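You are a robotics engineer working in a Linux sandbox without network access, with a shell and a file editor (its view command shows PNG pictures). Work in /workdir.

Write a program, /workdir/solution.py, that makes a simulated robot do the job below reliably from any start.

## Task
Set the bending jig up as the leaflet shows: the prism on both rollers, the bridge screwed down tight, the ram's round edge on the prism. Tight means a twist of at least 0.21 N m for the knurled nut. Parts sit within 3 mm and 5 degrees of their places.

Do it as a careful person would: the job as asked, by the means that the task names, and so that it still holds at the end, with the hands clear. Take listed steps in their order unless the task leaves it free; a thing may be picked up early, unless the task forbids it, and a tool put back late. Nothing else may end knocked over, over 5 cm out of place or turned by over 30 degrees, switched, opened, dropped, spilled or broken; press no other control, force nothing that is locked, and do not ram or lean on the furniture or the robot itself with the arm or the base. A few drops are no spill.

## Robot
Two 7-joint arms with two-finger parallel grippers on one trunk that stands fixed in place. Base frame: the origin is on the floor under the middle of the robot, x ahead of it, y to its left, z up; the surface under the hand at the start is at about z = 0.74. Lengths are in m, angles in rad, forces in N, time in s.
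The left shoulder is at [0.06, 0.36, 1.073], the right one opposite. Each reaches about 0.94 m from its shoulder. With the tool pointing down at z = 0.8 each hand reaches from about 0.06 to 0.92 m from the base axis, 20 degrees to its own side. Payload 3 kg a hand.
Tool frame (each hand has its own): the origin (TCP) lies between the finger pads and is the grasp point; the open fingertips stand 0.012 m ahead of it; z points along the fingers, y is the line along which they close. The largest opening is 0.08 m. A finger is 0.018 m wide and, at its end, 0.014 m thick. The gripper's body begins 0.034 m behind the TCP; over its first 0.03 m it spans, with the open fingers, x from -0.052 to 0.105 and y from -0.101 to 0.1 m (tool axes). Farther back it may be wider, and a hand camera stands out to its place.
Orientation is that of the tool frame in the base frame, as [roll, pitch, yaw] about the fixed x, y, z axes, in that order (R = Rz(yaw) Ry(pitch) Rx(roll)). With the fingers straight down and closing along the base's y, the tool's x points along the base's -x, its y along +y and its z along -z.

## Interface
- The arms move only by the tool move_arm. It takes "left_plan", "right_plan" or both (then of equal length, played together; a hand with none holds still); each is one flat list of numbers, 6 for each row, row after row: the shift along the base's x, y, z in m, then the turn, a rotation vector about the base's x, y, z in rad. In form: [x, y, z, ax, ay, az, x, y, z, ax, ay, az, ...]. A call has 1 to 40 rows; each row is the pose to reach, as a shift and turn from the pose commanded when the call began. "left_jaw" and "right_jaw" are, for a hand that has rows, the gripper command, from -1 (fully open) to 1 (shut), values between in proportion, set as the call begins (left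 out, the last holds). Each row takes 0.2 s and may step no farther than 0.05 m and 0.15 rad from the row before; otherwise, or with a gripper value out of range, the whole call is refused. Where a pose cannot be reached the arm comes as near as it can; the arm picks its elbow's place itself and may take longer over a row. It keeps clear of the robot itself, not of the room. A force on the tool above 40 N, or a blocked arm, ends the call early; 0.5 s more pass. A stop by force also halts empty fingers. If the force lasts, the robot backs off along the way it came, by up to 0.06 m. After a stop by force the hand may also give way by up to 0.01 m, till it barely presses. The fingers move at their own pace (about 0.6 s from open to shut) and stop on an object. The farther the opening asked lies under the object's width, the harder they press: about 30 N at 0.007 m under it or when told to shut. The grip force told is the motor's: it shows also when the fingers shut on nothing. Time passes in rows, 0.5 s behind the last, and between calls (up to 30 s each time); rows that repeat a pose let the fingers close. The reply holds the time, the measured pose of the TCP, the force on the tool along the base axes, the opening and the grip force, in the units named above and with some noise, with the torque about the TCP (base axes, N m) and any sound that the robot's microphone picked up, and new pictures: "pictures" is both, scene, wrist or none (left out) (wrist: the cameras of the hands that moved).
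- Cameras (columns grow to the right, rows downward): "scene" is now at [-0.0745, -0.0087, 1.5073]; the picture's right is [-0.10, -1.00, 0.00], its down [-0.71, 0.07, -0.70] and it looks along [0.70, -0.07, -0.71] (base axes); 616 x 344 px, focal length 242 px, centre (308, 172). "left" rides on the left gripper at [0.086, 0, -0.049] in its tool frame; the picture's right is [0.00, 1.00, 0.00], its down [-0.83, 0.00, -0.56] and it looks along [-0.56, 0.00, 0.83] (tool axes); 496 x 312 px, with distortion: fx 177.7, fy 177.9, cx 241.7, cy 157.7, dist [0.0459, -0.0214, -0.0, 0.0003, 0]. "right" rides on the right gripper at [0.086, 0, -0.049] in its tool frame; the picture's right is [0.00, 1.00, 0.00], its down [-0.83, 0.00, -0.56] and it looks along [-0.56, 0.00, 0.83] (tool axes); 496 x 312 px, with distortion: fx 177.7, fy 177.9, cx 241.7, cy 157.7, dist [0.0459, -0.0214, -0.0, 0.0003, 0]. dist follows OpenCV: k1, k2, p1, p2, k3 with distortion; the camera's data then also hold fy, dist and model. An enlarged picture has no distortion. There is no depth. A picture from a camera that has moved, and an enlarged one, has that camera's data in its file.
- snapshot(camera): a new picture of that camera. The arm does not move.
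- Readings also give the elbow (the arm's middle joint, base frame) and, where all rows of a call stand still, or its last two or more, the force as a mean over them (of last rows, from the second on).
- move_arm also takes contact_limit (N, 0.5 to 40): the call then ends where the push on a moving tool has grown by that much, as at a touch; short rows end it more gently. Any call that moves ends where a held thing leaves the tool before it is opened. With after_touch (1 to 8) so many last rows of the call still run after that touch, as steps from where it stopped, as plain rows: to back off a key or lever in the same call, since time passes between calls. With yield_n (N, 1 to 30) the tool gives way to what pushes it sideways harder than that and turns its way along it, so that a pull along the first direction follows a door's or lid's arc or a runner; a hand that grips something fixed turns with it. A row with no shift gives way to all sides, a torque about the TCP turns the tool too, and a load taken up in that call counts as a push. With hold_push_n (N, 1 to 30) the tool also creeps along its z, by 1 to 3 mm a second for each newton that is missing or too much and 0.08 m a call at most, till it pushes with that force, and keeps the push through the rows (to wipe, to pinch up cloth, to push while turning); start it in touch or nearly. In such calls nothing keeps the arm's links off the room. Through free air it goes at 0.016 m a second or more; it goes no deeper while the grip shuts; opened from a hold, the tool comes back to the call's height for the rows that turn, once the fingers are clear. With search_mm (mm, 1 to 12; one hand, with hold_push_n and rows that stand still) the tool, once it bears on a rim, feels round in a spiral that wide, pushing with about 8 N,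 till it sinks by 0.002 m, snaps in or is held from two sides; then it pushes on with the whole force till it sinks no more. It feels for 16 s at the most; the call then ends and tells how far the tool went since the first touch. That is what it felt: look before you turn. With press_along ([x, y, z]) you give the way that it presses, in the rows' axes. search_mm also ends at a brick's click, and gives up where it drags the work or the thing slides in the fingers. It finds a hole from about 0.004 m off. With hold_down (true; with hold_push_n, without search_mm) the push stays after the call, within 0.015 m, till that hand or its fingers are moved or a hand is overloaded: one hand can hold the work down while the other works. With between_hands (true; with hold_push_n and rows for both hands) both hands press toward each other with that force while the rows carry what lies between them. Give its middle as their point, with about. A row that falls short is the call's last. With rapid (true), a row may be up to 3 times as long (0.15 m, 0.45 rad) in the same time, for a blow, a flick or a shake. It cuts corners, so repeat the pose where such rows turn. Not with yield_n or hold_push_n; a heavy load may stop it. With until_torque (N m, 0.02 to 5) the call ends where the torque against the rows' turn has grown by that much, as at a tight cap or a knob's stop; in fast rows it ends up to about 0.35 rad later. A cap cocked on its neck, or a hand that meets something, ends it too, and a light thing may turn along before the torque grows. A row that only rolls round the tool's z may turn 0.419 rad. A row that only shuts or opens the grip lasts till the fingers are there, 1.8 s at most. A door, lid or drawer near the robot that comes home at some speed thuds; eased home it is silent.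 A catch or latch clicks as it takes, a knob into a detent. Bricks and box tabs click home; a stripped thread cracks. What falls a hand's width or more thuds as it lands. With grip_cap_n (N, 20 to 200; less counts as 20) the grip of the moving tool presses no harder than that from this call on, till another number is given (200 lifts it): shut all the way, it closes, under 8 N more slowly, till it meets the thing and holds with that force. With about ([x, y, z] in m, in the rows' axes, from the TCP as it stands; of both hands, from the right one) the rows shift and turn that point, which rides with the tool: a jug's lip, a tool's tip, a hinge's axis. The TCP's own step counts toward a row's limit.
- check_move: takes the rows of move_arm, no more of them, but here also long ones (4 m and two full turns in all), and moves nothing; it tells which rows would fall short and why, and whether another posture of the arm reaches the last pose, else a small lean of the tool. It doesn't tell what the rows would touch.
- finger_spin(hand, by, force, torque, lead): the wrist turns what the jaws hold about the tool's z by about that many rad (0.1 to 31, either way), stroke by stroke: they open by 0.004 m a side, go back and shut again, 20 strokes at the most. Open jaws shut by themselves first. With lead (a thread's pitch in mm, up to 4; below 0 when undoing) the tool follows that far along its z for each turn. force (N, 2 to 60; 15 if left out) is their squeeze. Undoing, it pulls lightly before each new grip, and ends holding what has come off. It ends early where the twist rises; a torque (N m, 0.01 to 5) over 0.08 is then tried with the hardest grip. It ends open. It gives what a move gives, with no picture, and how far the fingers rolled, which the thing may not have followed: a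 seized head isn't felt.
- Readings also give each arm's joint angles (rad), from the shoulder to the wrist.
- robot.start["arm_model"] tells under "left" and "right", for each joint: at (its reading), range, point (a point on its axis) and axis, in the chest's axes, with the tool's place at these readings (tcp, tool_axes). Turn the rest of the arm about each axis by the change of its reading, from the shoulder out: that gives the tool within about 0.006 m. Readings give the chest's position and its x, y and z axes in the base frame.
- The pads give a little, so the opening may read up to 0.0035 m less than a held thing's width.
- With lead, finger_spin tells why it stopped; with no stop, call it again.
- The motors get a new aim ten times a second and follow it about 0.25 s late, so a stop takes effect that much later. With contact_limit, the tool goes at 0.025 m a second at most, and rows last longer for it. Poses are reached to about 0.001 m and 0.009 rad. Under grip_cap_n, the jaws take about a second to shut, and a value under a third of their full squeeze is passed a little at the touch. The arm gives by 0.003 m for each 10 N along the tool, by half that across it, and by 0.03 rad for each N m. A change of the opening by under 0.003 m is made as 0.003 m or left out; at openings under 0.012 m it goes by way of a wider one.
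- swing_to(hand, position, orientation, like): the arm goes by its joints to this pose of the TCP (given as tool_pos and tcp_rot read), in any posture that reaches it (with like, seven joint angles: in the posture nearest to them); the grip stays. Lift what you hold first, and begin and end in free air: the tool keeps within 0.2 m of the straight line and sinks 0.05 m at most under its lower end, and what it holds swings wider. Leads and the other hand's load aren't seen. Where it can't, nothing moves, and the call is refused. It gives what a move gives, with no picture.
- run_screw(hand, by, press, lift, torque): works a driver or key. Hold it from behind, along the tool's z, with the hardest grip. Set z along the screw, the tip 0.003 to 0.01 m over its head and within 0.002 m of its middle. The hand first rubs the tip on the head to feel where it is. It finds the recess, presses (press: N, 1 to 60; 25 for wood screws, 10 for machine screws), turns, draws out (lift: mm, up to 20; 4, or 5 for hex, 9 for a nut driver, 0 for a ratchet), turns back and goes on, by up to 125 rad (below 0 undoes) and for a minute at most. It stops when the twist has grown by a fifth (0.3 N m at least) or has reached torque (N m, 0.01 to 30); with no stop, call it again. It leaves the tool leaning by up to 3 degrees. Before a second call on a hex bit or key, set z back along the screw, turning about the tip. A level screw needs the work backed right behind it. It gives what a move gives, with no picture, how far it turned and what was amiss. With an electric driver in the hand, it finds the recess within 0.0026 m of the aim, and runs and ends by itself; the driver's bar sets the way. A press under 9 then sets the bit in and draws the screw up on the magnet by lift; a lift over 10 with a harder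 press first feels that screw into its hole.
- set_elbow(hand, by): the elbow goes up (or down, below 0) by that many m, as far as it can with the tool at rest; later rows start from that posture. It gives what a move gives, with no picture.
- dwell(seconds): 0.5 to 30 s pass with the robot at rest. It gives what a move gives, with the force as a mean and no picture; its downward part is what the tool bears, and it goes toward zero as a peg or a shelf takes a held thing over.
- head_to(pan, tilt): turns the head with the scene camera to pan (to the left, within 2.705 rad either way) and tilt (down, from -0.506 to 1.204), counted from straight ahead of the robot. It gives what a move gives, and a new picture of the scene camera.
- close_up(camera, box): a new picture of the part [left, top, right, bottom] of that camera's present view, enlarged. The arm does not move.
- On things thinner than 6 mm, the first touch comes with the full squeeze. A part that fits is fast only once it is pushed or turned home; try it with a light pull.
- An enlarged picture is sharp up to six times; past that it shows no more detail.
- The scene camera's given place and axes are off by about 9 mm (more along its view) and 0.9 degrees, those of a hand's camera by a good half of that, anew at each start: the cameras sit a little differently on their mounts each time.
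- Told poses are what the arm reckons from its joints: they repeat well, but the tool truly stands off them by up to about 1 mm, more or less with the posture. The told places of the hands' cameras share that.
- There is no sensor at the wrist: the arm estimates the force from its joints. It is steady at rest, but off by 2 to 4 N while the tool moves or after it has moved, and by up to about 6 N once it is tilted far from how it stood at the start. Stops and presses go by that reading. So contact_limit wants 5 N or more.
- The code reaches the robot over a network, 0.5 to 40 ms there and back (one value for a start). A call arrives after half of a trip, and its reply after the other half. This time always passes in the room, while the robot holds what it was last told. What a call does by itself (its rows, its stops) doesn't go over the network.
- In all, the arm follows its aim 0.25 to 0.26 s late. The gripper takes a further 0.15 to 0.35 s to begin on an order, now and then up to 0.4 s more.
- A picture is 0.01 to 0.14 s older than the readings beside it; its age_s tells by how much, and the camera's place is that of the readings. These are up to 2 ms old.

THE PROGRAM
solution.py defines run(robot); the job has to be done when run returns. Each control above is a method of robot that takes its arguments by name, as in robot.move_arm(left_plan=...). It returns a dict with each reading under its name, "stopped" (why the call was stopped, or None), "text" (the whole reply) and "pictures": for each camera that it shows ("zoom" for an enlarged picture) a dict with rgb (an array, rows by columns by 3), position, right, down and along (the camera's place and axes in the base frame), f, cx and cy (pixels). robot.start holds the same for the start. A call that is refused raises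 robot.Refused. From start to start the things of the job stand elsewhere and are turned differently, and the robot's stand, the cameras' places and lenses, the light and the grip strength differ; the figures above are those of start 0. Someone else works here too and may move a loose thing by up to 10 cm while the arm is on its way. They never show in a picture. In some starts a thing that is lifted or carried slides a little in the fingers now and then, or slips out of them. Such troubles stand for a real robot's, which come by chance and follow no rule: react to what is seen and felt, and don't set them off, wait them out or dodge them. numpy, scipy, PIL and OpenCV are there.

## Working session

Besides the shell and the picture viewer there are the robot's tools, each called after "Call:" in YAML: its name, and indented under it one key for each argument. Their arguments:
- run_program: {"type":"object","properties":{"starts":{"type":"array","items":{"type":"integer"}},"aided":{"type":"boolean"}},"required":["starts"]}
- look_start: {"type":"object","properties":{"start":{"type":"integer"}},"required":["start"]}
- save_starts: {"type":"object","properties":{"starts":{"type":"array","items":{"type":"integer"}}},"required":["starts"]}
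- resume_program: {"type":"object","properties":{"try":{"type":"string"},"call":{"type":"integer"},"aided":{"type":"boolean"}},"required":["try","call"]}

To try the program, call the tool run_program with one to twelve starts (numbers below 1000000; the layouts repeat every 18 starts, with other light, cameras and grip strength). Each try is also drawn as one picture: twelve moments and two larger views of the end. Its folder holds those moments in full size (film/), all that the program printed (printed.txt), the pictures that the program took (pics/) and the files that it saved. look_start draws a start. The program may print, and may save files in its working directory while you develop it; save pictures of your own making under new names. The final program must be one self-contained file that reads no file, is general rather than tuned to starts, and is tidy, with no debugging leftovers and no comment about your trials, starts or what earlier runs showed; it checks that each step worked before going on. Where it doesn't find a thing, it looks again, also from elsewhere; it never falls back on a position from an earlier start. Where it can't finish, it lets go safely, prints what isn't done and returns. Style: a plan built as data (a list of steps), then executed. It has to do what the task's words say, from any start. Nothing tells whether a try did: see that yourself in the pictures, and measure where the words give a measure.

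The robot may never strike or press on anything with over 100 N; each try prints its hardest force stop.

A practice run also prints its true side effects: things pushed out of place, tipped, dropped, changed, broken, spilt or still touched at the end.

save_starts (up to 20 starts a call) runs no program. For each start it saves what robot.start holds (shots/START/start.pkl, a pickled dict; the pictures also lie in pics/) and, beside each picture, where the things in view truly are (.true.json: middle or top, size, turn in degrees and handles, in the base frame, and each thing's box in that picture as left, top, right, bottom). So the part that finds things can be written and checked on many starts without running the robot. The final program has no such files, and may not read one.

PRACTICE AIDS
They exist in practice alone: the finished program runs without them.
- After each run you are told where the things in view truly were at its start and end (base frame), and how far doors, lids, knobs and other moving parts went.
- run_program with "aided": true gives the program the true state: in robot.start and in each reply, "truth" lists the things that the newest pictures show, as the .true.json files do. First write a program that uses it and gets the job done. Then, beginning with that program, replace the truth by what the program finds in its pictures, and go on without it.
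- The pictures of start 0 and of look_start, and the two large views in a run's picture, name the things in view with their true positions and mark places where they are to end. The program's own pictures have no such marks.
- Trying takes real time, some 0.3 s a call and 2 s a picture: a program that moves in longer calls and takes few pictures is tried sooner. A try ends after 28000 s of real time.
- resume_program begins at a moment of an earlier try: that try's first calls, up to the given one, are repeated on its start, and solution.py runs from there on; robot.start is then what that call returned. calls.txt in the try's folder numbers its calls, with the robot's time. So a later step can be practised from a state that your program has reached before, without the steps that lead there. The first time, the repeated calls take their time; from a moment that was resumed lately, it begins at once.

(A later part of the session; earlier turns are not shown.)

```bash
cd /workdir; cat src/g_job.py
```

```text
# ---------------------------------------------------------------- doing the job

TOUCH = 8.0
NUT_OPENING, NUT_TORQUE, NOTCH = 0.038, 0.25, 0.135


class Stance(NamedTuple):
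    """How a hand stands round a nut."""
    arm: Arm
    seat: np.ndarray
    yaw: float
    pitch: float

    @property
    def pose(self):
        centre = apply(self.arm.room.jig.pose @ self.seat, 0.0115 * Z)
        return tool_pose(centre, self.yaw, -self.pitch * Y) @ shift(z=-HANDLING["nut"].back)

    def sweep(self, q, way):
        """This stance and the ones after it, a notch apart, as far as the arm can turn the hand one way."""
        arm, stances, hand = self.arm, [self], self.arm.parts(NUT_OPENING)
        for angle in way * np.arange(NOTCH, 5.0, NOTCH):
            stance = self._replace(yaw=self.yaw + angle)
            pose = stance.pose
            last, q = q, arm.room.follow(arm.chain, q, [pose])
            if q is None or arm.chain.span(pose) > LONGEST or arm.room.clearance(pose, hand, most=0.002) < 0.001:
                break
            if arm.chain.slack(q)[6] < min(0.3, arm.chain.slack(last)[6]):
                break
            stances.append(stance)
        return stances


def choose_stance(arms, seat):
    """The arm, and the turn and pitch of its hand, for long strokes on a nut."""
    options = []
    for arm, pitch in itertools.product(arms, deg([0, 5, 10, 15, 20])):
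        stances = [Stance(arm, seat, yaw, pitch) for yaw in deg(np.arange(-180, 180, 30))]
        costs = awkwardness(arm, np.array([stance.pose for stance in stances]))
        for k in np.argsort(costs)[:min(3, np.isfinite(costs).sum())]:
            q = arrives(arm, arm.q, arm.pose, stances[k].pose, 0.035, arm.parts(NUT_OPENING))
            if q is not None:
                notches = sum(len(stances[k].sweep(q, way)) - 1 for way in (-1, 1))
                parked = apart(arm.pose, arm.rest)[0] < 0.02
                options += [(costs[k] + 400 / notches + 10 * parked, stances[k])] if notches > 5 else []
                break
    if not options:
        raise Trouble("no hand has room to turn the nut")
    return min(options, key=lambda option: option[0])[1]


def swing(stances, quick, **options):
    """Turns a hand from the first stance through the others; tells whether it got there without meeting the torque."""
    arm, stride = stances[0].arm, 3 if quick and not stances[0].pitch else 1
    free = arm.move([stance.pose for stance in stances[:0:-stride][::-1] or stances], **options)
    if not free and "torque" not in (arm.stop or ""):
        raise Trouble(f"the {arm.hand} hand is hindered round the nut ({arm.stop})")
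    return free


class Job(Lookout):
    def goals(self, kind, seat):
        return self.room.jig.pose @ shift(z=HANDLING[kind].release) @ seat @ HANDLING[kind].alike

    def put(self, kind, seat):
        """Takes a part from where it lies and puts it on its seat in the jig."""
        arm = self.fetch(kind, seat)
        self.insert(arm, seat)
        part = self.let_go(arm, seat)
        fine, seen = self.inspect(arm, part)
        if not fine:
            self.room.swap(part, seen)
            raise Trouble(f"the {kind} doesn't sit right")

    def grip_for(self, parts, seat):
        kind = parts[0].kind
        return choose_grip(self.arms, parts, self.goals(kind, seat), HANDLING[kind].rise)

    def make_room(self, seats):
        """Moves out the parts that will be hard to take where they lie, once the jig is partly built."""
        room = self.room
        for n, (kind, seat) in enumerate(seats):
            for _ in range(10):
                things, gone = room.things, {earlier for earlier, _ in seats[:n]} - {kind}
                room.things = [t for t in things if t.kind not in gone] + [Seated(k, room.jig, s) for k, s in seats[:n]]
                awkward = [part for part in room.loose(kind) if not self.grip_for([part], seat)]
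                room.things = things
                if not awkward or not self.bring_out(awkward[0]):
                    break

    def bring_out(self, part):
        """Makes one move to get a part to lie where it's easier to take: a closer look, a lift or a push."""
        if not part.views and self.study(part) or on_edge(part) and self.nudge(part):
            return True
        goals = free_poses(self.room, part)
        grip = choose_grip(self.arms, [part], goals, 0.05, True)
        grip = grip or choose_draw(self.arms, part) or choose_slide(self.arms, part) or choose_shove(self.arms, part)
        if grip and self.hover(grip):
            if not grip.width:
                self.push(grip)
            elif self.take(grip):
                self.set_down(grip.arm, goals)
        return bool(grip)

    def nudge(self, part):
        """Pushes a part so that it comes to lie otherwise; tells whether there was a way to."""
        grip = choose_nudge(self.arms, part)
        if grip:
            self.use(grip.arm)
            grip.arm.travel(shift(z=HOVER) @ grip.grasp, grip.opening)
            self.push(grip)
        return bool(grip)

    def fetch(self, kind, seat):
        """Takes a part in a grip that can put it on its seat; gives the arm that holds it."""
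        for n in range(14):
            parts = [part for part in self.room.loose(kind) if part.aloft] or self.room.loose(kind)
            if not parts:
                raise Trouble(f"no {kind} is in sight")
            grip = self.grip_for(parts, seat)
            if grip and self.hover(grip) and self.take(grip):
                return grip.arm
            hopeful = grip or any(self.bring_out(part) for part in parts)
            if (n == 7 or not hopeful) and not self.nudge(grip.part if grip else parts[0]) and not hopeful:
                break
        raise Trouble(f"the {kind} can't be taken where it lies")

    def hover(self, grip):
        """Goes over a part and looks; tells whether the grip still suits it."""
        self.use(grip.arm)
        grip.arm.travel(shift(z=HOVER) @ grip.grasp, grip.opening)
        meant = grip.grasp
        if not grip.part.views or self.hidden(grip.part, grip.arm.pose) < 0.5:
            self.locate(grip.arm, grip.part)
        distance, angle = apart(meant, grip.grasp)
        return distance < 0.006 and angle < deg(6) and open_above(grip)

    def take(self, grip):
        """Comes down on a part and lifts it, if it still lies there; tells whether it did."""
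        arm, part = grip.arm, grip.part
        arm.go(shift(z=HOVER) @ grip.grasp)
        arm.go(grip.grasp, 0.005, contact_limit=TOUCH)
        meant, view = grip.grasp, arm.look(part.hull)
        there = self.measure(part, view, [part]) and apart(meant, grip.grasp)[0] < 0.004
        if not there or apart(view.tool, grip.grasp)[0] > 0.0045:
            self.room.balks += [meant] * bool(there)
            arm.go(shift(z=HOVER) @ meant, 0.015)
            return False
        arm.go(raised(grip.grasp, view.tool[2, 3] + 0.001 * bool(arm.stop)), 0.002, view.tool, contact_limit=TOUCH)
        arm.jaws(0)
        if not -0.0045 < arm.gap - grip.width < 0.003:
            arm.jaws(grip.opening)
            arm.go(shift(z=HOVER) @ meant, 0.015)
            return False
        self.room.things.remove(part)
        arm.load, arm.width = part.at(inv(grip.pose)), grip.width
        if not arm.go(shift(z=HOVER) @ meant, 0.01):
            raise Trouble(f"the {part.kind} didn't come up ({arm.stop})")
        self.measure_load(arm, arm.look(apply(arm.pose, arm.load.hull)))
        return True

    def push(self, grip):
        """Moves a part with a fingertip, by its top or from the side."""
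        arm, part, way = grip.arm, grip.part, frame((grip.goal - grip.part.pose)[:3, 3])
        arm.go(shift(z=HOVER) @ grip.grasp)
        arm.jaws(grip.opening)
        if grip.bears:
            arm.go(shift(z=-0.012) @ grip.grasp, 0.004, contact_limit=TOUCH)
            if arm.stop and apart(arm.pose, grip.grasp)[0] < 0.009:
                arm.go(shift(*way[:2, 3]) @ arm.wanted, 0.005, hold_push_n=12, press_along=[0, 0, -1], contact_limit=20)
        elif arm.go(grip.grasp, 0.004, contact_limit=TOUCH):
            arm.go(way @ grip.grasp, 0.004, contact_limit=TOUCH)
        arm.go(shift(z=HOVER) @ frame(arm.pose[:3, 3], grip.grasp[:3, :3]), 0.01)
        if in_jig := on_plate(self.room, part):
            self.measure_jig(arm, [arm.look()])
            self.follow_jig(arm.jig)
        part.pose, part.views = shift(*(arm.pose - grip.grasp)[:2, 3]) @ part.pose, []
        if not ((in_jig or self.hidden(part, arm.pose) > 0.5) and self.study(part)):
            self.locate(arm, part)

    def carry(self, arm, goals, rise):
        """Brings the load over the best of the goals; gives that goal's number."""
        for _, k in placings(arm, arm.load, arm.width, goals, least=-0.002):
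            end = goals[k] @ inv(arm.load.pose)
            if arrives(arm, arm.q, arm.pose, end, rise, arm.parts(arm.gap, arm.load)) is not None:
                arm.travel(shift(z=rise) @ end)
                return k
        raise Trouble(f"the {arm.load.kind} can't be put down the way it lies in the hand")

    def aim(self, arm, seat):
        """Sets the load just over its seat, by the camera; gives the tool's pose for the seat."""
        handling = HANDLING[arm.load.kind]
        k, whole = self.carry(arm, self.goals(arm.load.kind, seat), handling.rise), arm.look()
        for n in range(6):
            goal = self.goals(arm.load.kind, seat)[k]
            view = arm.look(np.vstack([apply(arm.pose, arm.load.hull), arm.load.at(goal).hull]))
            self.measure_load(arm, view)
            self.measure_jig(arm, [view, whole])
            end = self.goals(arm.load.kind, seat)[k] @ inv(arm.load.pose)
            over = shift(z=handling.entry - handling.release) @ end
            distance, angle = apart(view.tool, over)
            if angle > deg(8) or np.linalg.norm((view.tool - over)[:2, 3]) > 0.008:
                arm.go(shift(z=0.02) @ arm.pose, 0.01)
                k, whole = self.carry(arm, self.goals(arm.load.kind, seat), handling.rise), arm.look()
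                continue
            if not arm.go(over, 0.004, view.tool, contact_limit=TOUCH):
                arm.go(shift(z=0.012) @ arm.pose)
            elif distance < 0.0008 + 0.0002 * n and angle < deg(1 + 0.1 * n):
                return end
        raise Trouble(f"the {arm.load.kind} doesn't come to rest over its seat")

    def insert(self, arm, seat):
        """Lowers the load till it bears on its seat."""
        handling = HANDLING[arm.load.kind]
        for offset in ((0, 0), (1, 0), (-1, 0), (0, 1), (0, -1)):
            end = self.aim(arm, seat)
            over = shift(*0.001 * np.array(offset)) @ arm.wanted
            arm.go(over)
            arm.go(shift(z=handling.release - handling.entry - handling.press) @ over, 0.002, contact_limit=TOUCH)
            if not arm.holds:
                raise Trouble(f"the {arm.load.kind} left the hand")
            if arm.pose[2, 3] - end[2, 3] < 0.003:
                return
            arm.go(shift(z=0.012) @ over, 0.005)
        raise Trouble(f"the {arm.load.kind} doesn't go in")

    def let_go(self, arm, seat=None):
        """Opens the hand and lifts it clear; gives the part, which is known to lie there now."""
        part, arm.load = arm.load.at(arm.pose @ arm.load.pose), None
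        if seat is not None:
            part = Seated(part.kind, self.room.jig, shift(z=HANDLING[part.kind].rest) @ seat)
        self.room.things.append(part)
        arm.move([arm.pose], arm.width + 0.008)
        arm.jaws(arm.width + 0.008)
        if not arm.go(shift(z=0.05) @ arm.wanted, 0.005, contact_limit=15):
            raise Trouble(f"the {arm.hand} hand didn't come clear of the {part.kind}")
        return part

    def set_down(self, arm, goals):
        """Lays the load on the table, in one of some poses."""
        goal = goals[self.carry(arm, goals, 0.05)]
        arm.go(shift(z=-0.055) @ arm.wanted, 0.004, contact_limit=TOUCH)
        self.let_go(arm).pose = goal

    def tighten(self, kind, seat):
        """Screws a nut down till it is seen on the bridge, and stroke after stroke meets the full torque at once.

        A pitched hand feels torque poorly, so the nut also counts as tight once the pads have slipped round it for
        long after its thread must have ended.
        """
        nut, stance = self.room.seated(kind)[-1], choose_stance(self.arms, seat)
        arm, turned, near_the_end, stops = stance.arm, 0.0, 0.0, 0
        self.use(arm)
        arm.travel(shift(z=0.035) @ stance.pose, NUT_OPENING)
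        self.measure_jig(arm, [arm.look(), arm.look(nut.hull)])
        arm.go(shift(z=0.035) @ stance.pose)
        if not arm.go(stance.pose, 0.005, contact_limit=TOUCH):
            raise Trouble("the hand didn't come down round the nut")
        while stops < 3 and near_the_end < 24:
            if turned > 75:
                raise Trouble("the nut doesn't come down tight")
            back = stance.sweep(arm.q, 1)
            swing(back, True)
            self.follow_nut(arm, nut)
            height = nut.seat[2, 3] - seat[2, 3]
            stance, met = self.stroke(back[-1], not stops)
            turned += back[-1].yaw - stance.yaw
            near_the_end += (back[-1].yaw - stance.yaw) * (height < 0.0025)
            stops = 0 if met is None else stops + 1 if height < 0.0015 and met < 0.8 else 1
        arm.go(shift(z=0.04) @ stance.pose, 0.005, contact_limit=15)
        nut.seat = seat
        if not self.inspect(arm, nut)[0]:
            raise Trouble("the nut isn't down on the bridge")

    def stroke(self, stance, quick):
        """Takes the nut, turns it and lets go; gives the stance then, and after what angle it met the torque, if so."""
        arm, stances, met = stance.arm, stance.sweep(stance.arm.q, -1), None
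        arm.move([stance.pose])
        arm.jaws(0)
        if len(stances) < 3 or abs(arm.gap - 0.027) > 0.004:
            raise Trouble("the nut isn't between the pads")
        if not swing(stances, quick, until_torque=NUT_TORQUE):
            k = int(np.argmin([apart(arm.pose, later.pose)[1] for later in stances]))
            met, stances = k * NOTCH, stances[k:k + 10]
            swing(stances, False)  # on, with all the twist that the pads can give
        arm.move([stances[-1].pose], NUT_OPENING)
        arm.jaws(NUT_OPENING)
        return stances[-1], met

    def clear_away(self):
        """Empties the hands and takes them off the table."""
        for arm in self.arms:
            if arm.load and arm.holds:
                arm.go(shift(z=0.03) @ arm.pose, 0.005, contact_limit=20)
                with contextlib.suppress(Trouble):
                    self.set_down(arm, free_poses(self.room, arm.load.at(arm.pose @ arm.load.pose)))
            if arm.load and arm.holds:
                self.set_down(arm, as_held(arm))
            arm.load = None
            if arm.gap < 0.03:
                arm.jaws(arm.gap + 0.01)
            if arm.pose[2, 3] < LEVEL + 0.2:
                arm.go(raised(arm.pose, LEVEL + 0.2), 0.01, contact_limit=15)
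        self.use(None)

    def recover(self):
        """Clears the table of the hands, and finds the loose things anew."""
        self.clear_away()
        if all(arm.jig is not None for arm in self.arms):
            self.check_jig()
            self.survey(list(COUNTS)[2:])

    def attempt(self, step):
        """Does a step, and after a mishap looks round and does it anew; tells whether it came off."""
        for again in range(8):
            try:
                if again:
                    self.recover()
                step.action(self, *step.details)
                return True
            except Exception as trouble:
                print(f"{step.name}: {trouble}")
        return False


class Step(NamedTuple):
    name: str
    action: object
    details: tuple = ()
    needed: bool = True


SEATS = {
    "right roller": ("roller", shift(SPAN_X, 0, ROLLER_Z)),
    "left roller": ("roller", shift(-SPAN_X, 0, ROLLER_Z)),
    "prism": ("prism", shift(z=PRISM_Z)),
    "bridge": ("bridge", shift(z=BRIDGE_Z)),
    "far nut": ("nut", shift(0, POST_Y, NUT_Z)),
    "near nut": ("nut", shift(0, -POST_Y, NUT_Z)),
    "ram": ("ram", shift(z=RAM_Z)),
}
PLAN = [
    Step("find the things", Job.find_things),
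    Step("bring the parts within reach", Job.make_room, (list(SEATS.values()),), needed=False),
    Step("lay the right roller in its saddle", Job.put, SEATS["right roller"]),
    Step("lay the left roller in its saddle", Job.put, SEATS["left roller"]),
    Step("lay the prism on the rollers", Job.put, SEATS["prism"]),
    Step("set the bridge on the posts", Job.put, SEATS["bridge"]),
    Step("set a nut on the far post", Job.put, SEATS["far nut"]),
    Step("screw the far nut tight", Job.tighten, SEATS["far nut"]),
    Step("set a nut on the near post", Job.put, SEATS["near nut"]),
    Step("screw the near nut tight", Job.tighten, SEATS["near nut"]),
    Step("stand the ram on the prism", Job.put, SEATS["ram"]),
    Step("take the hands clear", Job.clear_away),
]


def run(robot):
    job = Job(robot)
    for n, step in enumerate(PLAN):
        if not job.attempt(step) and step.needed:
            job.attempt(Step("let go and take the hands clear", Job.clear_away))
            print("Not done:", "; ".join(later.name for later in PLAN[n:]))
            return
    print("The jig is set up.")
```

```bash
cd /workdir; cat src/e_choose.py; cat src/d_arm.py
```

```text
# ---------------------------------------------------------------- choosing grips

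HOVER, LONGEST = 0.07, 0.712
PUSHING_HANDS = (0, (0,)), (0.08, (4, 10, 16)), (0, (10, 20, 25, 30)), (0.08, (22, 28))  # opening, rolls in degrees


class Grip(NamedTuple):
    arm: Arm
    part: Thing
    pose: np.ndarray  # of the tool, in the part's frame
    width: float
    opening: float = 0.0
    goal: np.ndarray = None  # the part's pose when it is let go
    bears: bool = False  # whether the fingertips press on the part's top

    @property
    def grasp(self):
        return self.part.pose @ self.pose


@lru_cache
def grip_poses(kind, rough):
    """Poses of the tool in a part's frame, with their costs and the part's widths; rough ones only serve to move it."""
    handling, poses, costs, widths = HANDLING[kind], [], [], []
    sits = list(itertools.product((0, -8, 8) if rough else (0,), (0, 0.002, 0.004)))
    backs = [turn(X, deg(roll)) @ shift(z=-handling.back - more) for roll, more in sits]
    for (point, axis, width), sign in itertools.product(handling.holds + handling.makeshifts * rough, (1, -1)):
        z = unit(np.cross(axis, Y)) if abs(axis @ Y) < 0.9 else -Z
        approaches = frame(point, np.column_stack([np.cross(sign * axis, z), sign * axis, z])) @ spins(Y, 5)
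        poses.append(products(approaches, backs))
        off_middle = 600 * np.linalg.norm(point - SHAPES[kind].middle)
        costs += [off_middle + abs(roll) + 3000 * more for roll, more in sits] * len(approaches)
        widths += [width] * len(poses[-1])
    return np.vstack(poses), np.array(costs), np.array(widths)


def pinches(grip):
    """Whether both pads come down far enough beside the part to take it."""
    x, y, z = apply(inv(grip.pose), grip.part.shape.skin).T
    y = y[(np.abs(x) < 0.0075) & (z < 0.0095) & (z > -0.0055)]
    return len(y) > 0 and min(y.max(), -y.min()) > 0.44 * grip.width


def awkwardness(arm, poses, steepest=53):
    """A cost for each of some poses of the tool: its lean in degrees, with more for a long reach or a far turn."""
    lean = np.degrees(np.arccos(np.clip(-poses[:, 2, 2], -1, 1)))
    span, way = arm.chain.span(poses), poses[:, :3, 3] - arm.chain.shoulder
    outward = (unit(way[:, :2]) * poses[:, :2, 0]).sum(axis=1)
    cost = lean * (1 if steepest < 60 else 0.2) + 400 * np.maximum(span - 0.67, 0) + 8 * (1 + outward)
    return np.where((lean < steepest) & (span < LONGEST), cost - 30 * arm.side * way[:, 1], np.inf)


def placing_costs(arm, load, goals):
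    """The ram is taken lying, and so is stood upright with the hand about level."""
    return awkwardness(arm, goals @ inv(load.pose), 112 if load.kind == "ram" and goals[0, 2, 2] > 0.99 else 53)


def placings(arm, load, width, goals, skip=(), least=0.001):
    """Each (cost, number) of a goal at which the hand has room to let go of its load, the cheapest first."""
    costs = placing_costs(arm, load, goals)
    for k in np.argsort(costs)[:16]:
        if np.isfinite(costs[k]):
            room = arm.room.clearance(goals[k] @ inv(load.pose), arm.parts(width + 0.008), skip, 0.004)
            if room > least:
                yield costs[k] + 3000 * (0.004 - room), k


def arrives(arm, q, start, end, rise, parts):
    """The joints with which the arm gets from a pose of the tool to over another and down to it, or None."""
    over = shift(z=rise) @ end
    for posture, pose in ((q, start), arm.chain.eased(q, start)):
        way = posture is not None and route(arm.room, arm.chain, posture, pose, over, parts)
        there = arm.room.follow(arm.chain, way[1], line(over, end, 0.02)) if way else None
        if there is not None:
            return there
    return None


def open_above(grip):
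    """Whether the open hand can come straight down on the part."""
    poses, hand = line(shift(z=HOVER) @ grip.grasp, grip.grasp, 0.012), grip.arm.parts(grip.opening)
    return all(grip.arm.room.clearance(T, hand, most=0.002) > 0.0008 for T in poses)


def workable(grip, rise):
    """Whether the arm can come down on the part, and then bring it to its goal."""
    arm, over = grip.arm, shift(z=HOVER) @ grip.grasp
    q = arrives(arm, arm.q, arm.pose, grip.grasp, HOVER, arm.parts(grip.opening)) if open_above(grip) else None
    q = None if q is None else arm.chain.solve(q, over)
    if q is None:
        return False
    things, arm.room.things = arm.room.things, arm.room.besides(grip.part)
    q = arrives(arm, q, over, grip.goal @ grip.pose, rise, arm.parts(grip.width, grip.part.at(inv(grip.pose))))
    arm.room.things = things
    return q is not None


def choose_grip(arms, parts, goals, rise, rough=False):
    """The best way to take one of the parts and bring it to one of the goals, or None."""
    options, order = [], itertools.count()
    for arm, part in itertools.product(arms, parts):
        poses, costs, widths = grip_poses(part.kind, rough)
        grasps = part.pose @ poses
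        lowest = grasps[:, 2, 3] + 0.012 * grasps[:, 2, 2] - np.abs(grasps[:, 2, 0]) * 0.0088
        lowest -= np.abs(grasps[:, 2, 1]) * (widths / 2 + 0.019)
        lifts = np.maximum(LEVEL + 0.0014 - lowest, 0)
        grasps[:, 2, 3] += lifts
        poses = inv(part.pose) @ grasps
        astray = np.minimum(np.linalg.norm(grasps[:, :3, :3] - arm.pose[:3, :3], axis=(1, 2)), 1)
        hovering = np.linalg.norm(arm.pose[:3, 3] - part.middle) < 2 * HOVER
        costs = costs + awkwardness(arm, grasps) + 3000 * lifts + (20 * astray if hovering else 25)
        for balk in arm.room.balks:
            off = grasps - balk
            costs += 80 * np.maximum(1 - np.linalg.norm(off * (1, 1, 1, 40), axis=(1, 2)), 0)
        for k in np.flatnonzero(np.isfinite(costs) & (lifts < (0.009 if rough and part.kind == "nut" else 0.0005))):
            least = placing_costs(arm, part.at(inv(poses[k])), goals).min()
            if np.isfinite(least):
                options.append((costs[k] + least, next(order), costs[k], Grip(arm, part, poses[k], widths[k])))
    heapq.heapify(options)
    patience = 60
    while options and patience:
        _, _, cost, grip = heapq.heappop(options)
        if grip.goal is not None:
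            if workable(grip, rise):
                return grip
            patience -= 1
        elif pinches(grip):
            arm = grip.arm
            room, opening = max(((arm.room.clearance(grip.grasp, arm.parts(opening), most=0.004), opening)
                                 for opening in grip.width + np.array([0.02, 0.01])), key=lambda o: o[0] + 0.1 * o[1])
            cost += 3000 * (0.004 - room) + 500 * (grip.width + 0.02 - opening)
            ends = placings(arm, grip.part.at(inv(grip.pose)), grip.width, goals, [grip.part])
            for more, k in itertools.islice(ends, 2 * int(room > 0.0012)):
                heapq.heappush(options, (cost + more, next(order), cost, grip._replace(opening=opening, goal=goals[k])))
    return None


def free_spot(room, part):
    """A point of the table that is free and near at hand."""
    low, high = np.maximum(room.area[0] + 0.1, (0.42, -0.34)), np.minimum(room.area[1] - 0.1, (0.64, 0.34))
    spots = corners(np.arange(low[0], high[0], 0.02), np.arange(low[1], high[1], 0.02), (LEVEL,))
    space = np.min([thing.distance(spots + 0.01 * Z) for thing in room.besides(part)], axis=0)
    return spots[np.argmax(np.minimum(space, 0.13) - 0.1 * np.linalg.norm(spots - part.middle, axis=1))]


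def free_poses(room, part):
    """Poses of a part on a free spot; an overturned nut is given a quarter turn."""
    yaws, lie = np.arange(0, 360, 15), LIES[part.kind][0].pose
    if part.kind == "ram":
        yaws = np.arange(90, 271, 15)
    elif part.kind == "nut" and part.pose[2, 2] < 0.9:
        lie = lying("nut", 103 if part.pose[2, 2] < -0.5 else 18)  # so far over that it falls the rest of the way
    lies = frame(free_spot(room, part)) @ np.array([turn(Z, deg(yaw)) for yaw in yaws]) @ lie
    return products(lies, HANDLING[part.kind].alike if lie[2, 2] < 0.99 or part.kind == "roller" else [np.eye(4)])


def as_held(arm):
    """Poses of a hand's load on a free spot, however it lies, for which the fingers point straight down."""
    depth = max(apply(arm.load.pose, arm.load.shape.vertices)[:, 2].max(), 0.0135)
    spot = free_spot(arm.room, arm.load.at(arm.pose @ arm.load.pose))
    return frame(spot + depth * Z) @ spins(Z, 15) @ DOWN @ arm.load.pose


def slides(arms, part):
    """Shifts along the table that bring a part, past all else, nearer and into the open; the best first."""
    room, options = arms[0].room, []

    def cramp(point):
        reach = min(np.linalg.norm((point - arm.chain.shoulder)[:2]) for arm in arms)
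        tall = [thing.kind in ("jig", "leaflet") for thing in room.besides(part)]
        space = np.array([thing.distance(point[None])[0] for thing in room.besides(part)])
        return 2 * max(reach - 0.76, 0) + np.maximum(np.where(tall, 0.11, 0.06) - space, 0).sum()

    for angle in deg(np.arange(0, 360, 15)):
        for length in np.arange(0.01, 0.2, 0.01):
            way = length * rot(angle * Z)[:, 0]
            if room.clearance(frame(way + 0.007 * Z), [part], [part], 0.006) < min(0.005, length / 8):
                break
            gain = cramp(part.middle) - cramp(part.middle + way) - 0.15 * length
            options += [(gain, way)] if gain > 0.005 and length > 0.025 else []
    return [way for _, way in sorted(options, key=lambda option: -option[0])]


@lru_cache
def push_poses(gap, rolls):
    """Poses of the tool with the lowest edge of its fingers on the origin."""
    rolls, pitches = np.union1d(rolls, np.negative(rolls)), np.arange(-45, 46, 5)
    leans = [tool_pose((0, 0, 0), 0, deg([roll, pitch, 0])) for roll in rolls for pitch in pitches]
    backs = [shift(*np.sign(T[2, :2].round(3)) * (0.0088, gap / 2 + 0.01), -0.012) for T in leans]
    return products(spins(Z, 15), np.array(leans) @ backs)


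def choose_push(arms, part, points, ways, margin=0.003):
    """A way to set a fingertip on one of the points and move it one of the ways, or None.

    Where the shut hand doesn't get there, one finger of the open hand may, or the hand rolled to one side.
    """
    room = arms[0].room

    def passes(grip, way):
        poses, hand = [grip.grasp] + line(grip.grasp, frame(way) @ grip.grasp, 0.01), grip.arm.parts(grip.opening)
        return all(room.clearance(T, hand, [part], 0.004) > margin for T in poses)

    for gap, rolls in PUSHING_HANDS if ways else ():
        options, starts = [], []
        for point, arm in itertools.product(points, arms):
            poses = frame(point) @ push_poses(gap, rolls)
            costs = awkwardness(arm, poses) + 300 * np.linalg.norm((point - part.middle)[:2])
            options += [(cost, arm, pose) for cost, pose in zip(costs, poses) if np.isfinite(cost)]
        for _, arm, pose in sorted(options, key=lambda option: option[0]):
            grip = Grip(arm, part, inv(part.pose) @ pose, 0.0, gap)
            if passes(grip, ways[0] * (len(ways) == 1)) and open_above(grip):
                q = arrives(arm, arm.q, arm.pose, pose, HOVER, arm.parts(gap))
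                starts += [(grip, q)] * (q is not None)
            if len(starts) > 8:
                break
        for way, (grip, q) in itertools.product(ways, starts):
            poses = line(grip.grasp, frame(way) @ grip.grasp, 0.015)
            if passes(grip, way) and room.follow(grip.arm.chain, q, poses) is not None:
                return grip._replace(goal=frame(way) @ part.pose)
    return None


def choose_slide(arms, part):
    """A way to bear on a part's top and draw it to a better place, or None."""
    skin = apply(part.pose, part.shape.skin)
    tops = [np.r_[point[:2], skin[np.linalg.norm((skin - point)[:, :2], axis=1) < 0.016, 2].max() + 0.002]
            for point in apply(part.pose, HANDLING[part.kind].presses)]
    flat = part.bottom < LEVEL + (0.021 if on_plate(arms[0].room, part) else 0.003)
    grip = choose_push(arms, part, tops, slides(arms, part) if flat else [])
    return grip and grip._replace(bears=True)


def on_plate(room, part):
    return (np.abs(apply(inv(room.jig.pose), part.middle)) < (0.095, 0.065, 0.03)).all()


def choose_draw(arms, part):
    """A way to draw a roller off the jig's plate between a saddle and the posts, or to roll it into that lane."""
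    jig, draws, rolls = arms[0].room.jig.pose, [], []
    if part.kind != "roller" or not on_plate(arms[0].room, part):
        return None
    tops = apply(part.pose, corners((0,), np.linspace(-0.024, 0.024, 5), (0.005,))) + 0.008 * Z
    for x, y, z in sorted(apply(inv(jig), tops), key=lambda top: top[1]):
        off = np.copysign(SPAN_X / 2, x) - x
        aside = np.clip(off, -0.003, 0.003)
        draws += [((x + aside, y, z), (off - aside, end - y, 0)) for end in (-0.095, -0.07) if y - end > 0.02]
        rolls += [(k, abs(off), (x - k * aside, y, z), (3.5 * aside, 0, 0)) for k in (2, 1) if abs(off) > 0.003]
    for point, way in draws + [roll[2:] for roll in sorted(rolls, reverse=True)]:
        if grip := choose_push(arms, part, [apply(jig, point)], [jig[:3, :3] @ way], 0.003 if way[1] else 0.001):
            return grip._replace(bears=True)
    return None


def choose_shove(arms, part):
    """A way to push a roller along the channel between the board's ribs till its end stands out, or None."""
    for board in arms[0].room.loose("board"):
        x, y, _ = apply(inv(board.pose), part.middle)
        inside = part.kind == "roller" and abs(x) < 0.062 and abs(y - CHANNEL_Y) < 0.019
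        for side in sorted((-1, 1), key=lambda side: -side * x) * int(inside):
            start = apply(board.pose, (x - 0.05 * side, CHANNEL_Y, 0.0112))
            if grip := choose_push(arms, part, [start], [(0.075 * side - x) * board.pose[:3, 0]]):
                return grip
    return None


def choose_nudge(arms, part):
    """A way to push a part from the side toward where it has room, so that it falls if it's on edge; or None."""
    room, skin = arms[0].room, apply(part.pose, part.shape.skin)
    spot, low, top = free_spot(room, part), part.bottom, skin[:, 2].max()

    def cramp(way):
        space = min(thing.distance(skin + 0.03 * way).min() for thing in room.besides(part))
        return 0.3 * np.linalg.norm(part.middle + 0.03 * way - spot) - min(space, 0.05)

    across = unit(part.pose[:3, :3] @ THIN[part.kind] * (1, 1, 0)) if on_edge(part) else X
    for way in sorted(spins(Z, 180 if on_edge(part) else 30)[:, :3, :3] @ across, key=cramp)[:4 * (not part.aloft)]:
        back = ((part.middle - skin) @ way).max() + 0.02
        start = np.r_[(part.middle - back * way)[:2], max(top - 0.011, low + 0.003)]
        if grip := choose_push(arms, part, [start], [0.05 * way + 0.009 * on_edge(part) * Z]):
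            return grip
    return None


# ---------------------------------------------------------------- the arm's links

UPRIGHT = np.array([0, 0, 0.4, 0, 0, 0, 0])  # the elbow is highest where the upper arm isn't rolled
< truncated 56 characters >ng, as the cameras don't show what stands there


class Chain:
    """An arm's joints, from the model that the robot tells."""

    def __init__(self, start, hand):
        model = start["arm_model"][hand]
        chest = frame(start["chest position"], np.transpose(start["chest axes"]))
        self.at = np.array(model["at"], float)
        self.low, self.high = np.transpose(model["range"])
        self.axes = unit(np.array(model["axis"], float)) @ chest[:3, :3].T
        self.points = apply(chest, model["point"])
        self.tool = chest @ frame(model["tcp"], Rotation.from_matrix(np.transpose(model["tool_axes"])).as_matrix())
        self.shoulder = self.points[1]
        elbow, wrist, flange = self.points[3], self.points[5], apply(self.tool, -0.207 * Z)
        self.side = 1 if hand == "left" else -1
        back, inward = self.axes[4] * np.sign(self.axes[4] @ (elbow - wrist)), -self.side * self.axes[5]
        balls = [(3, elbow, 0.085), (5, flange, 0.055), (5, wrist, 0.055), (5, apply(self.tool, -0.24 * Z), 0.05)]
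        balls += [(4, wrist + s * back, 0.065) for s in (0.17, 0.24, 0.31)]
        balls += [(4, wrist + s * back + k * inward, 0.052) for s in (0, 0.08) for k in (-0.02, 0.045, 0.09)]
        self.links, self.centres, self.radii = (np.array(v) for v in zip(*balls))
        self.sideways = max(0.7, (self.side * self.centres[:, 1] + self.radii).max() + 0.04)

    def moves(self, q):
        """How each link has moved from the model's posture."""
        moves, T = [], np.eye(4)
        for axis, point, angle in zip(self.axes, self.points, q - self.at):
            R = rot(axis * angle)
            T = T @ frame(point - R @ point, R)
            moves.append(T)
        return np.array(moves)

    def pose(self, q):
        return self.moves(q)[-1] @ self.tool

    def balls(self, q):
        moves = self.moves(q)[self.links]
        return np.einsum("nij,nj->ni", moves[:, :3, :3], self.centres) + moves[:, :3, 3]

    def slack(self, q):
        return np.minimum(q - self.low, self.high - q)

    def solve(self, q, goal, rounds=12, ease=0.0):
        """The joints nearest to q for a pose of the tool, or None; `ease` draws them off their stops, elbow up."""
        q = np.array(q, float)
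        for i in range(rounds):
            moves = self.moves(q)
            T = moves[-1] @ self.tool
            error = np.r_[goal[:3, 3] - T[:3, 3], 0.3 * cv2.Rodrigues(goal[:3, :3] @ T[:3, :3].T)[0].ravel()]
            easing = ease > 0 and i < rounds - 8
            if np.linalg.norm(error) < 2e-4 and not easing:
                return q
            axes = np.einsum("nij,nj->ni", moves[:, :3, :3], self.axes)
            points = np.einsum("nij,nj->ni", moves[:, :3, :3], self.points) + moves[:, :3, 3]
            J = np.hstack([np.cross(axes, T[:3, 3] - points), 0.3 * axes]).T
            drift = ease * easing * (np.exp(2 * (self.low - q)) - np.exp(2 * (q - self.high)) - UPRIGHT * q)
            for _ in range(2):
                step = drift + J.T @ np.linalg.solve(J @ J.T + 1e-4 * np.eye(6), error - J @ drift)
                stuck = (self.slack(q) < 1e-6) & (self.slack(q + step) < 0)
                if not stuck.any():
                    break
                J[:, stuck] = 0
            q = np.clip(q + step / max(1, np.abs(step).max() / 0.4), self.low, self.high)
        return None

    def follow(self, q, poses):
        """The joints along a row of poses, or None where the arm can't keep to it."""
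        path = []
        for pose in poses:
            last, q = q, self.solve(q, pose)
            if q is None or np.abs(q - last).max() > 0.6:
                return None
            path.append(q)
        return path

    def eased(self, q, pose):
        """Joints with the elbow up and far from their stops, or None, and their pose: the given one, in free air."""
        pose = raised(pose, max(pose[2, 3], LEVEL + 0.22))
        return self.solve(np.r_[q[0] + q[2], 0, 0, q[3:]], pose, rounds=60, ease=0.5), pose

    def span(self, poses):
        """How far from the shoulder the wrist has to be, at the least."""
        way = poses[..., :3, 3] - self.shoulder
        along = (way * poses[..., :3, 2]).sum(axis=-1)
        return np.hypot(along - 0.207, np.linalg.norm(np.cross(way, poses[..., :3, 2]), axis=-1) - 0.088)


# ---------------------------------------------------------------- keeping clear

class Room:
    """The table's top and the things that are known on it."""

    def __init__(self):
        self.area, self.things, self.jig = RANGE, [], None
        self.balks = []  # poses of the tool that something unknown has kept it from

    def loose(self, kind):
        return [t for t in self.things if t.kind == kind and t.seat is None]

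    def besides(self, thing):
        return [t for t in self.things if t is not thing]

    def taken(self, thing, skip=None):
        """Whether another of its kind is already known to lie there."""
        return any(t.kind == thing.kind and np.linalg.norm(t.middle - thing.middle) < 0.015 for t in self.besides(skip))

    def seated(self, kind):
        return [t for t in self.things if t.kind == kind and t.seat is not None]

    def swap(self, thing, new):
        self.things[self.things.index(thing)] = new
        return new

    def clearance(self, tool, parts, skip=(), most=0.02):
        """How near the parts that ride with the tool come to the table and the things."""
        for part in parts:
            pose = tool @ part.pose
            tips, (low, high) = apply(pose, part.shape.vertices), part.shape.bounds
            most = min(most, tips[:, 2].min() - LEVEL)
            for thing in self.things:
                T, berth = inv(pose) @ thing.pose, 0.005 * (thing.kind == "leaflet")
                hull, reach = apply(T, thing.shape.hull), most + berth
                if thing in skip or (hull.min(axis=0) > high + reach).any() or (hull.max(axis=0) < low - reach).any():
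                    continue
                points = apply(T, thing.shape.skin)
                points = points[((points > low - reach) & (points < high + reach)).all(axis=1)]
                if len(points):
                    most = min(most, part.shape.distance(points).min() - berth, thing.distance(tips).min() - berth)
                if most < 0:
                    return most
        return most

    def admits(self, chain, q):
        """Whether the arm's links keep off the table, the things, the room's side and the other hand at rest."""
        centres, radii = chain.balls(q), chain.radii + 0.01
        out, up = chain.side * centres[:, 1], centres[:, 2] - LEVEL
        if (up < radii).any() or (out + radii > chain.sideways).any() or (out - radii < -0.36).any():
            return False
        if out[0] > ELBOW_ROOM:
            return False
        return all((thing.distance(centres) > radii).all() for thing in self.things)

    def follow(self, chain, q, poses):
        """The joints at the end of a row of poses, or None where the arm can't keep to it with room to spare."""
        path = chain.follow(q, poses)
        fine = path and all(chain.slack(p).min() > 0.03 and p[3] > 0.62 and self.admits(chain, p) for p in path)
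        return path[-1] if fine else None


def glide(A, B, extra_turns):
    """Poses from A to B that turn about the vertical the short way round, and by some full turns more."""
    (yaw, lean), (yaw_b, lean_b) = yaw_and_lean(A), yaw_and_lean(B)
    by = (yaw_b - yaw + np.pi) % (2 * np.pi) - np.pi + 2 * np.pi * extra_turns
    n = int(max(apart(A, B)[0] / 0.04, np.hypot(by, 1.2 * np.linalg.norm(lean_b - lean)) / 0.125)) + 1
    return [tool_pose(A[:3, 3] + s * (B[:3, 3] - A[:3, 3]), yaw + s * by, lean + s * (lean_b - lean))
            for s in np.arange(1, n + 1) / n]


def route(room, chain, q, start, goal, parts):
    """A way up, across and down that keeps clear, with the joints at its end; None if there is none."""
    def clear(poses, margin):
        return all(room.clearance(T, parts, most=margin) >= margin for T in poses)

    def high(poses):
        return all(apply(T @ p.pose, p.shape.vertices)[:, 2].min() > LEVEL + 0.05 for T in poses for p in parts)

    lower, upper = sorted((start[2, 3], goal[2, 3]))
    levels = [z for z in LEVEL + np.array([0.1, 0.15, 0.2, 0.25, 0.31]) if z > lower + 0.01]
    for z in sorted(levels + [lower, upper], key=lambda z: (z < upper, abs(z - upper))):
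        A, B = raised(start, z), raised(goal, z)
        up, descent = (line(start, A) if z != start[2, 3] else []), (line(B, goal, 0.02) if z != goal[2, 3] else [])
        if not (high([A, B]) and clear([A, B], 0.01)):
            continue
        if not clear(descent, 0.002):
            return None
        top = room.follow(chain, q, up) if up else q
        if top is None:
            continue
        for inward in (0, 0.12):
            for turns in sorted((0, -1, 1), key=lambda k: len(glide(A, B, k)))[:2]:
                across = glide(A, B, turns)
                bulge = inward * np.sin(np.linspace(0, np.pi, len(across) + 1)[1:])
                across = [shift(-b) @ T for b, T in zip(bulge, across)]
                across = [T for P, Q in zip([A] + across, across) for T in line(P, Q, 0.048)]
                end = room.follow(chain, top, across + descent)
                if end is not None and high(across) and clear(across, 0.01):
                    return up + across + descent, end
    return None


# ---------------------------------------------------------------- driving an arm

class Trouble(Exception):
    """A step didn't come out as meant."""


class Arm:
    def __init__(self, robot, hand, room):
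        self.robot, self.hand, self.room = robot, hand, room
        self.chain, self.camera = Chain(robot.start, hand), Camera(robot, hand)
        self.side = self.chain.side
        self.body = Thing("hand", body_shape(self.side), np.eye(4))
        self.rest = tool_pose((0.42, 0.5 * self.side, LEVEL + 0.28))
        self.home = self.chain.eased(self.chain.at, self.rest)
        self.bias, self.jig, self.load, self.width = np.zeros(3), None, None, 0.0
        self.note(robot.start)
        self.aim = self.reading

    def note(self, reply):
        told = {key[len(self.hand) + 1:]: value for key, value in reply.items() if key.startswith(self.hand)}
        self.reading = frame(told["tool_pos"], Rotation.from_euler("xyz", told["tcp_rot"]).as_matrix())
        self.q, self.gap, self.stop = np.array(told["joint angles"]), told["finger_gap"], reply["stopped"]
        self.force, self.torque = np.array(told["wrist_force"]), np.array(told["torque"])

    @property
    def pose(self):
        return frame(self.bias) @ self.reading

    @property
    def wanted(self):
        return frame(self.bias) @ self.aim

    @property
    def holds(self):
        return self.gap > self.width - 0.006

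    def parts(self, gap, load=None):
        """What rides with the tool, in its frame."""
        return [self.body, Thing("fingers", finger_shape(round(gap, 4)), np.eye(4))] + [load] * (load is not None)

    def move(self, poses, gap=None, **options):
        """Plays the poses as rows; tells whether the last one was reached."""
        poses = [frame(-self.bias) @ T for T in poses]
        if gap is not None:
            options[self.hand + "_jaw"] = float(np.clip(1 - gap / 0.04, -1, 1))
        if apart(self.aim, poses[0])[0] > 0.045 or apart(self.aim, poses[0])[1] > 0.14:
            poses = line(self.aim, poses[0])[:-1] + poses
        for i in range(0, len(poses), 40):
            start, some = self.aim, poses[i:i + 40]
            rows = np.array([np.r_[T[:3, 3] - start[:3, 3], rotvec(T[:3, :3] @ start[:3, :3].T)] for T in some])
            for last, row in zip(rows[:, 3:], rows[1:, 3:]):
                if last @ row < -4:
                    row -= 2 * np.pi * unit(row)
            self.note(self.robot.move_arm(**{self.hand + "_plan": np.ravel(rows).tolist()}, **options))
            self.aim = some[-1]
            if self.stop and "on the row's line" in self.stop:
                way = unit(self.aim[:3, 3] - start[:3, 3])
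                self.aim = frame(way * (way @ (self.reading - self.aim)[:3, 3])) @ self.aim
            distance, angle = apart(self.aim, self.reading)
            if distance > 0.0025 or angle > 0.025 or (self.stop and "measured one" in self.stop):
                self.aim = self.reading
            if self.stop or distance > 0.006 or angle > 0.06:
                return False
        return True

    def go(self, goal, step=0.02, seen=None, **options):
        """Goes straight to the goal; told where the tool was seen to be, it makes up for that too."""
        goal = goal if seen is None else goal @ inv(seen) @ self.wanted
        return self.move(line(self.wanted, goal, step), **options)

    def jaws(self, gap):
        """Opens or shuts the fingers, and waits for them."""
        self.move([self.wanted], gap)

    def travel(self, goal, gap=None):
        """Goes up, across and down to the goal, with what the hand holds."""
        for posture in (None, self.chain.eased(self.q, self.pose), self.home):
            if posture:
                self.relax(*posture)
                self.jaws(gap)
            way = route(self.room, self.chain, self.q, self.pose, goal, self.parts(max(self.gap, gap or 0), self.load))
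            if way:
                if not self.move(way[0] + [goal], gap):
                    raise Trouble(f"the {self.hand} arm stopped on its way ({self.stop})")
                return
        raise Trouble(f"the {self.hand} arm has no clear way")

    def relax(self, q, pose):
        """Lifts the tool into free air, and swings the arm to an easier posture."""
        if self.move(line(self.pose, raised(self.pose, pose[2, 3])), contact_limit=15) and q is not None:
            angles = Rotation.from_matrix(pose[:3, :3]).as_euler("xyz")
            with contextlib.suppress(self.robot.Refused):
                self.note(self.robot.set_elbow(hand=self.hand, by=0.3))
            with contextlib.suppress(self.robot.Refused):
                self.note(self.robot.swing_to(hand=self.hand, position=pose[:3, 3].tolist(),
                                              orientation=angles.tolist(), like=q.tolist()))
            self.aim = self.reading

    def park(self):
        if apart(self.pose, self.rest)[0] > 0.02:
            self.travel(self.rest)
            if abs(self.q[2]) > 0.6:
                self.relax(*self.home)

    def look(self, points=None):
        """A picture of the hand's camera, which also tells the tool's place more truly than the readings do."""
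        view = self.camera.take(points, self.pose @ CAMERA)
        tool = view.told @ inv(CAMERA)
        view.hand = [Thing("fingers", shape, tool) for shape in (finger_shape(round(self.gap, 4)), PALM)]
        self.bias += (0.5 if self.bias.any() else 1) * (tool[:3, 3] - self.pose[:3, 3])
        view.tool, view.closer = tool, self.look
        return view
```

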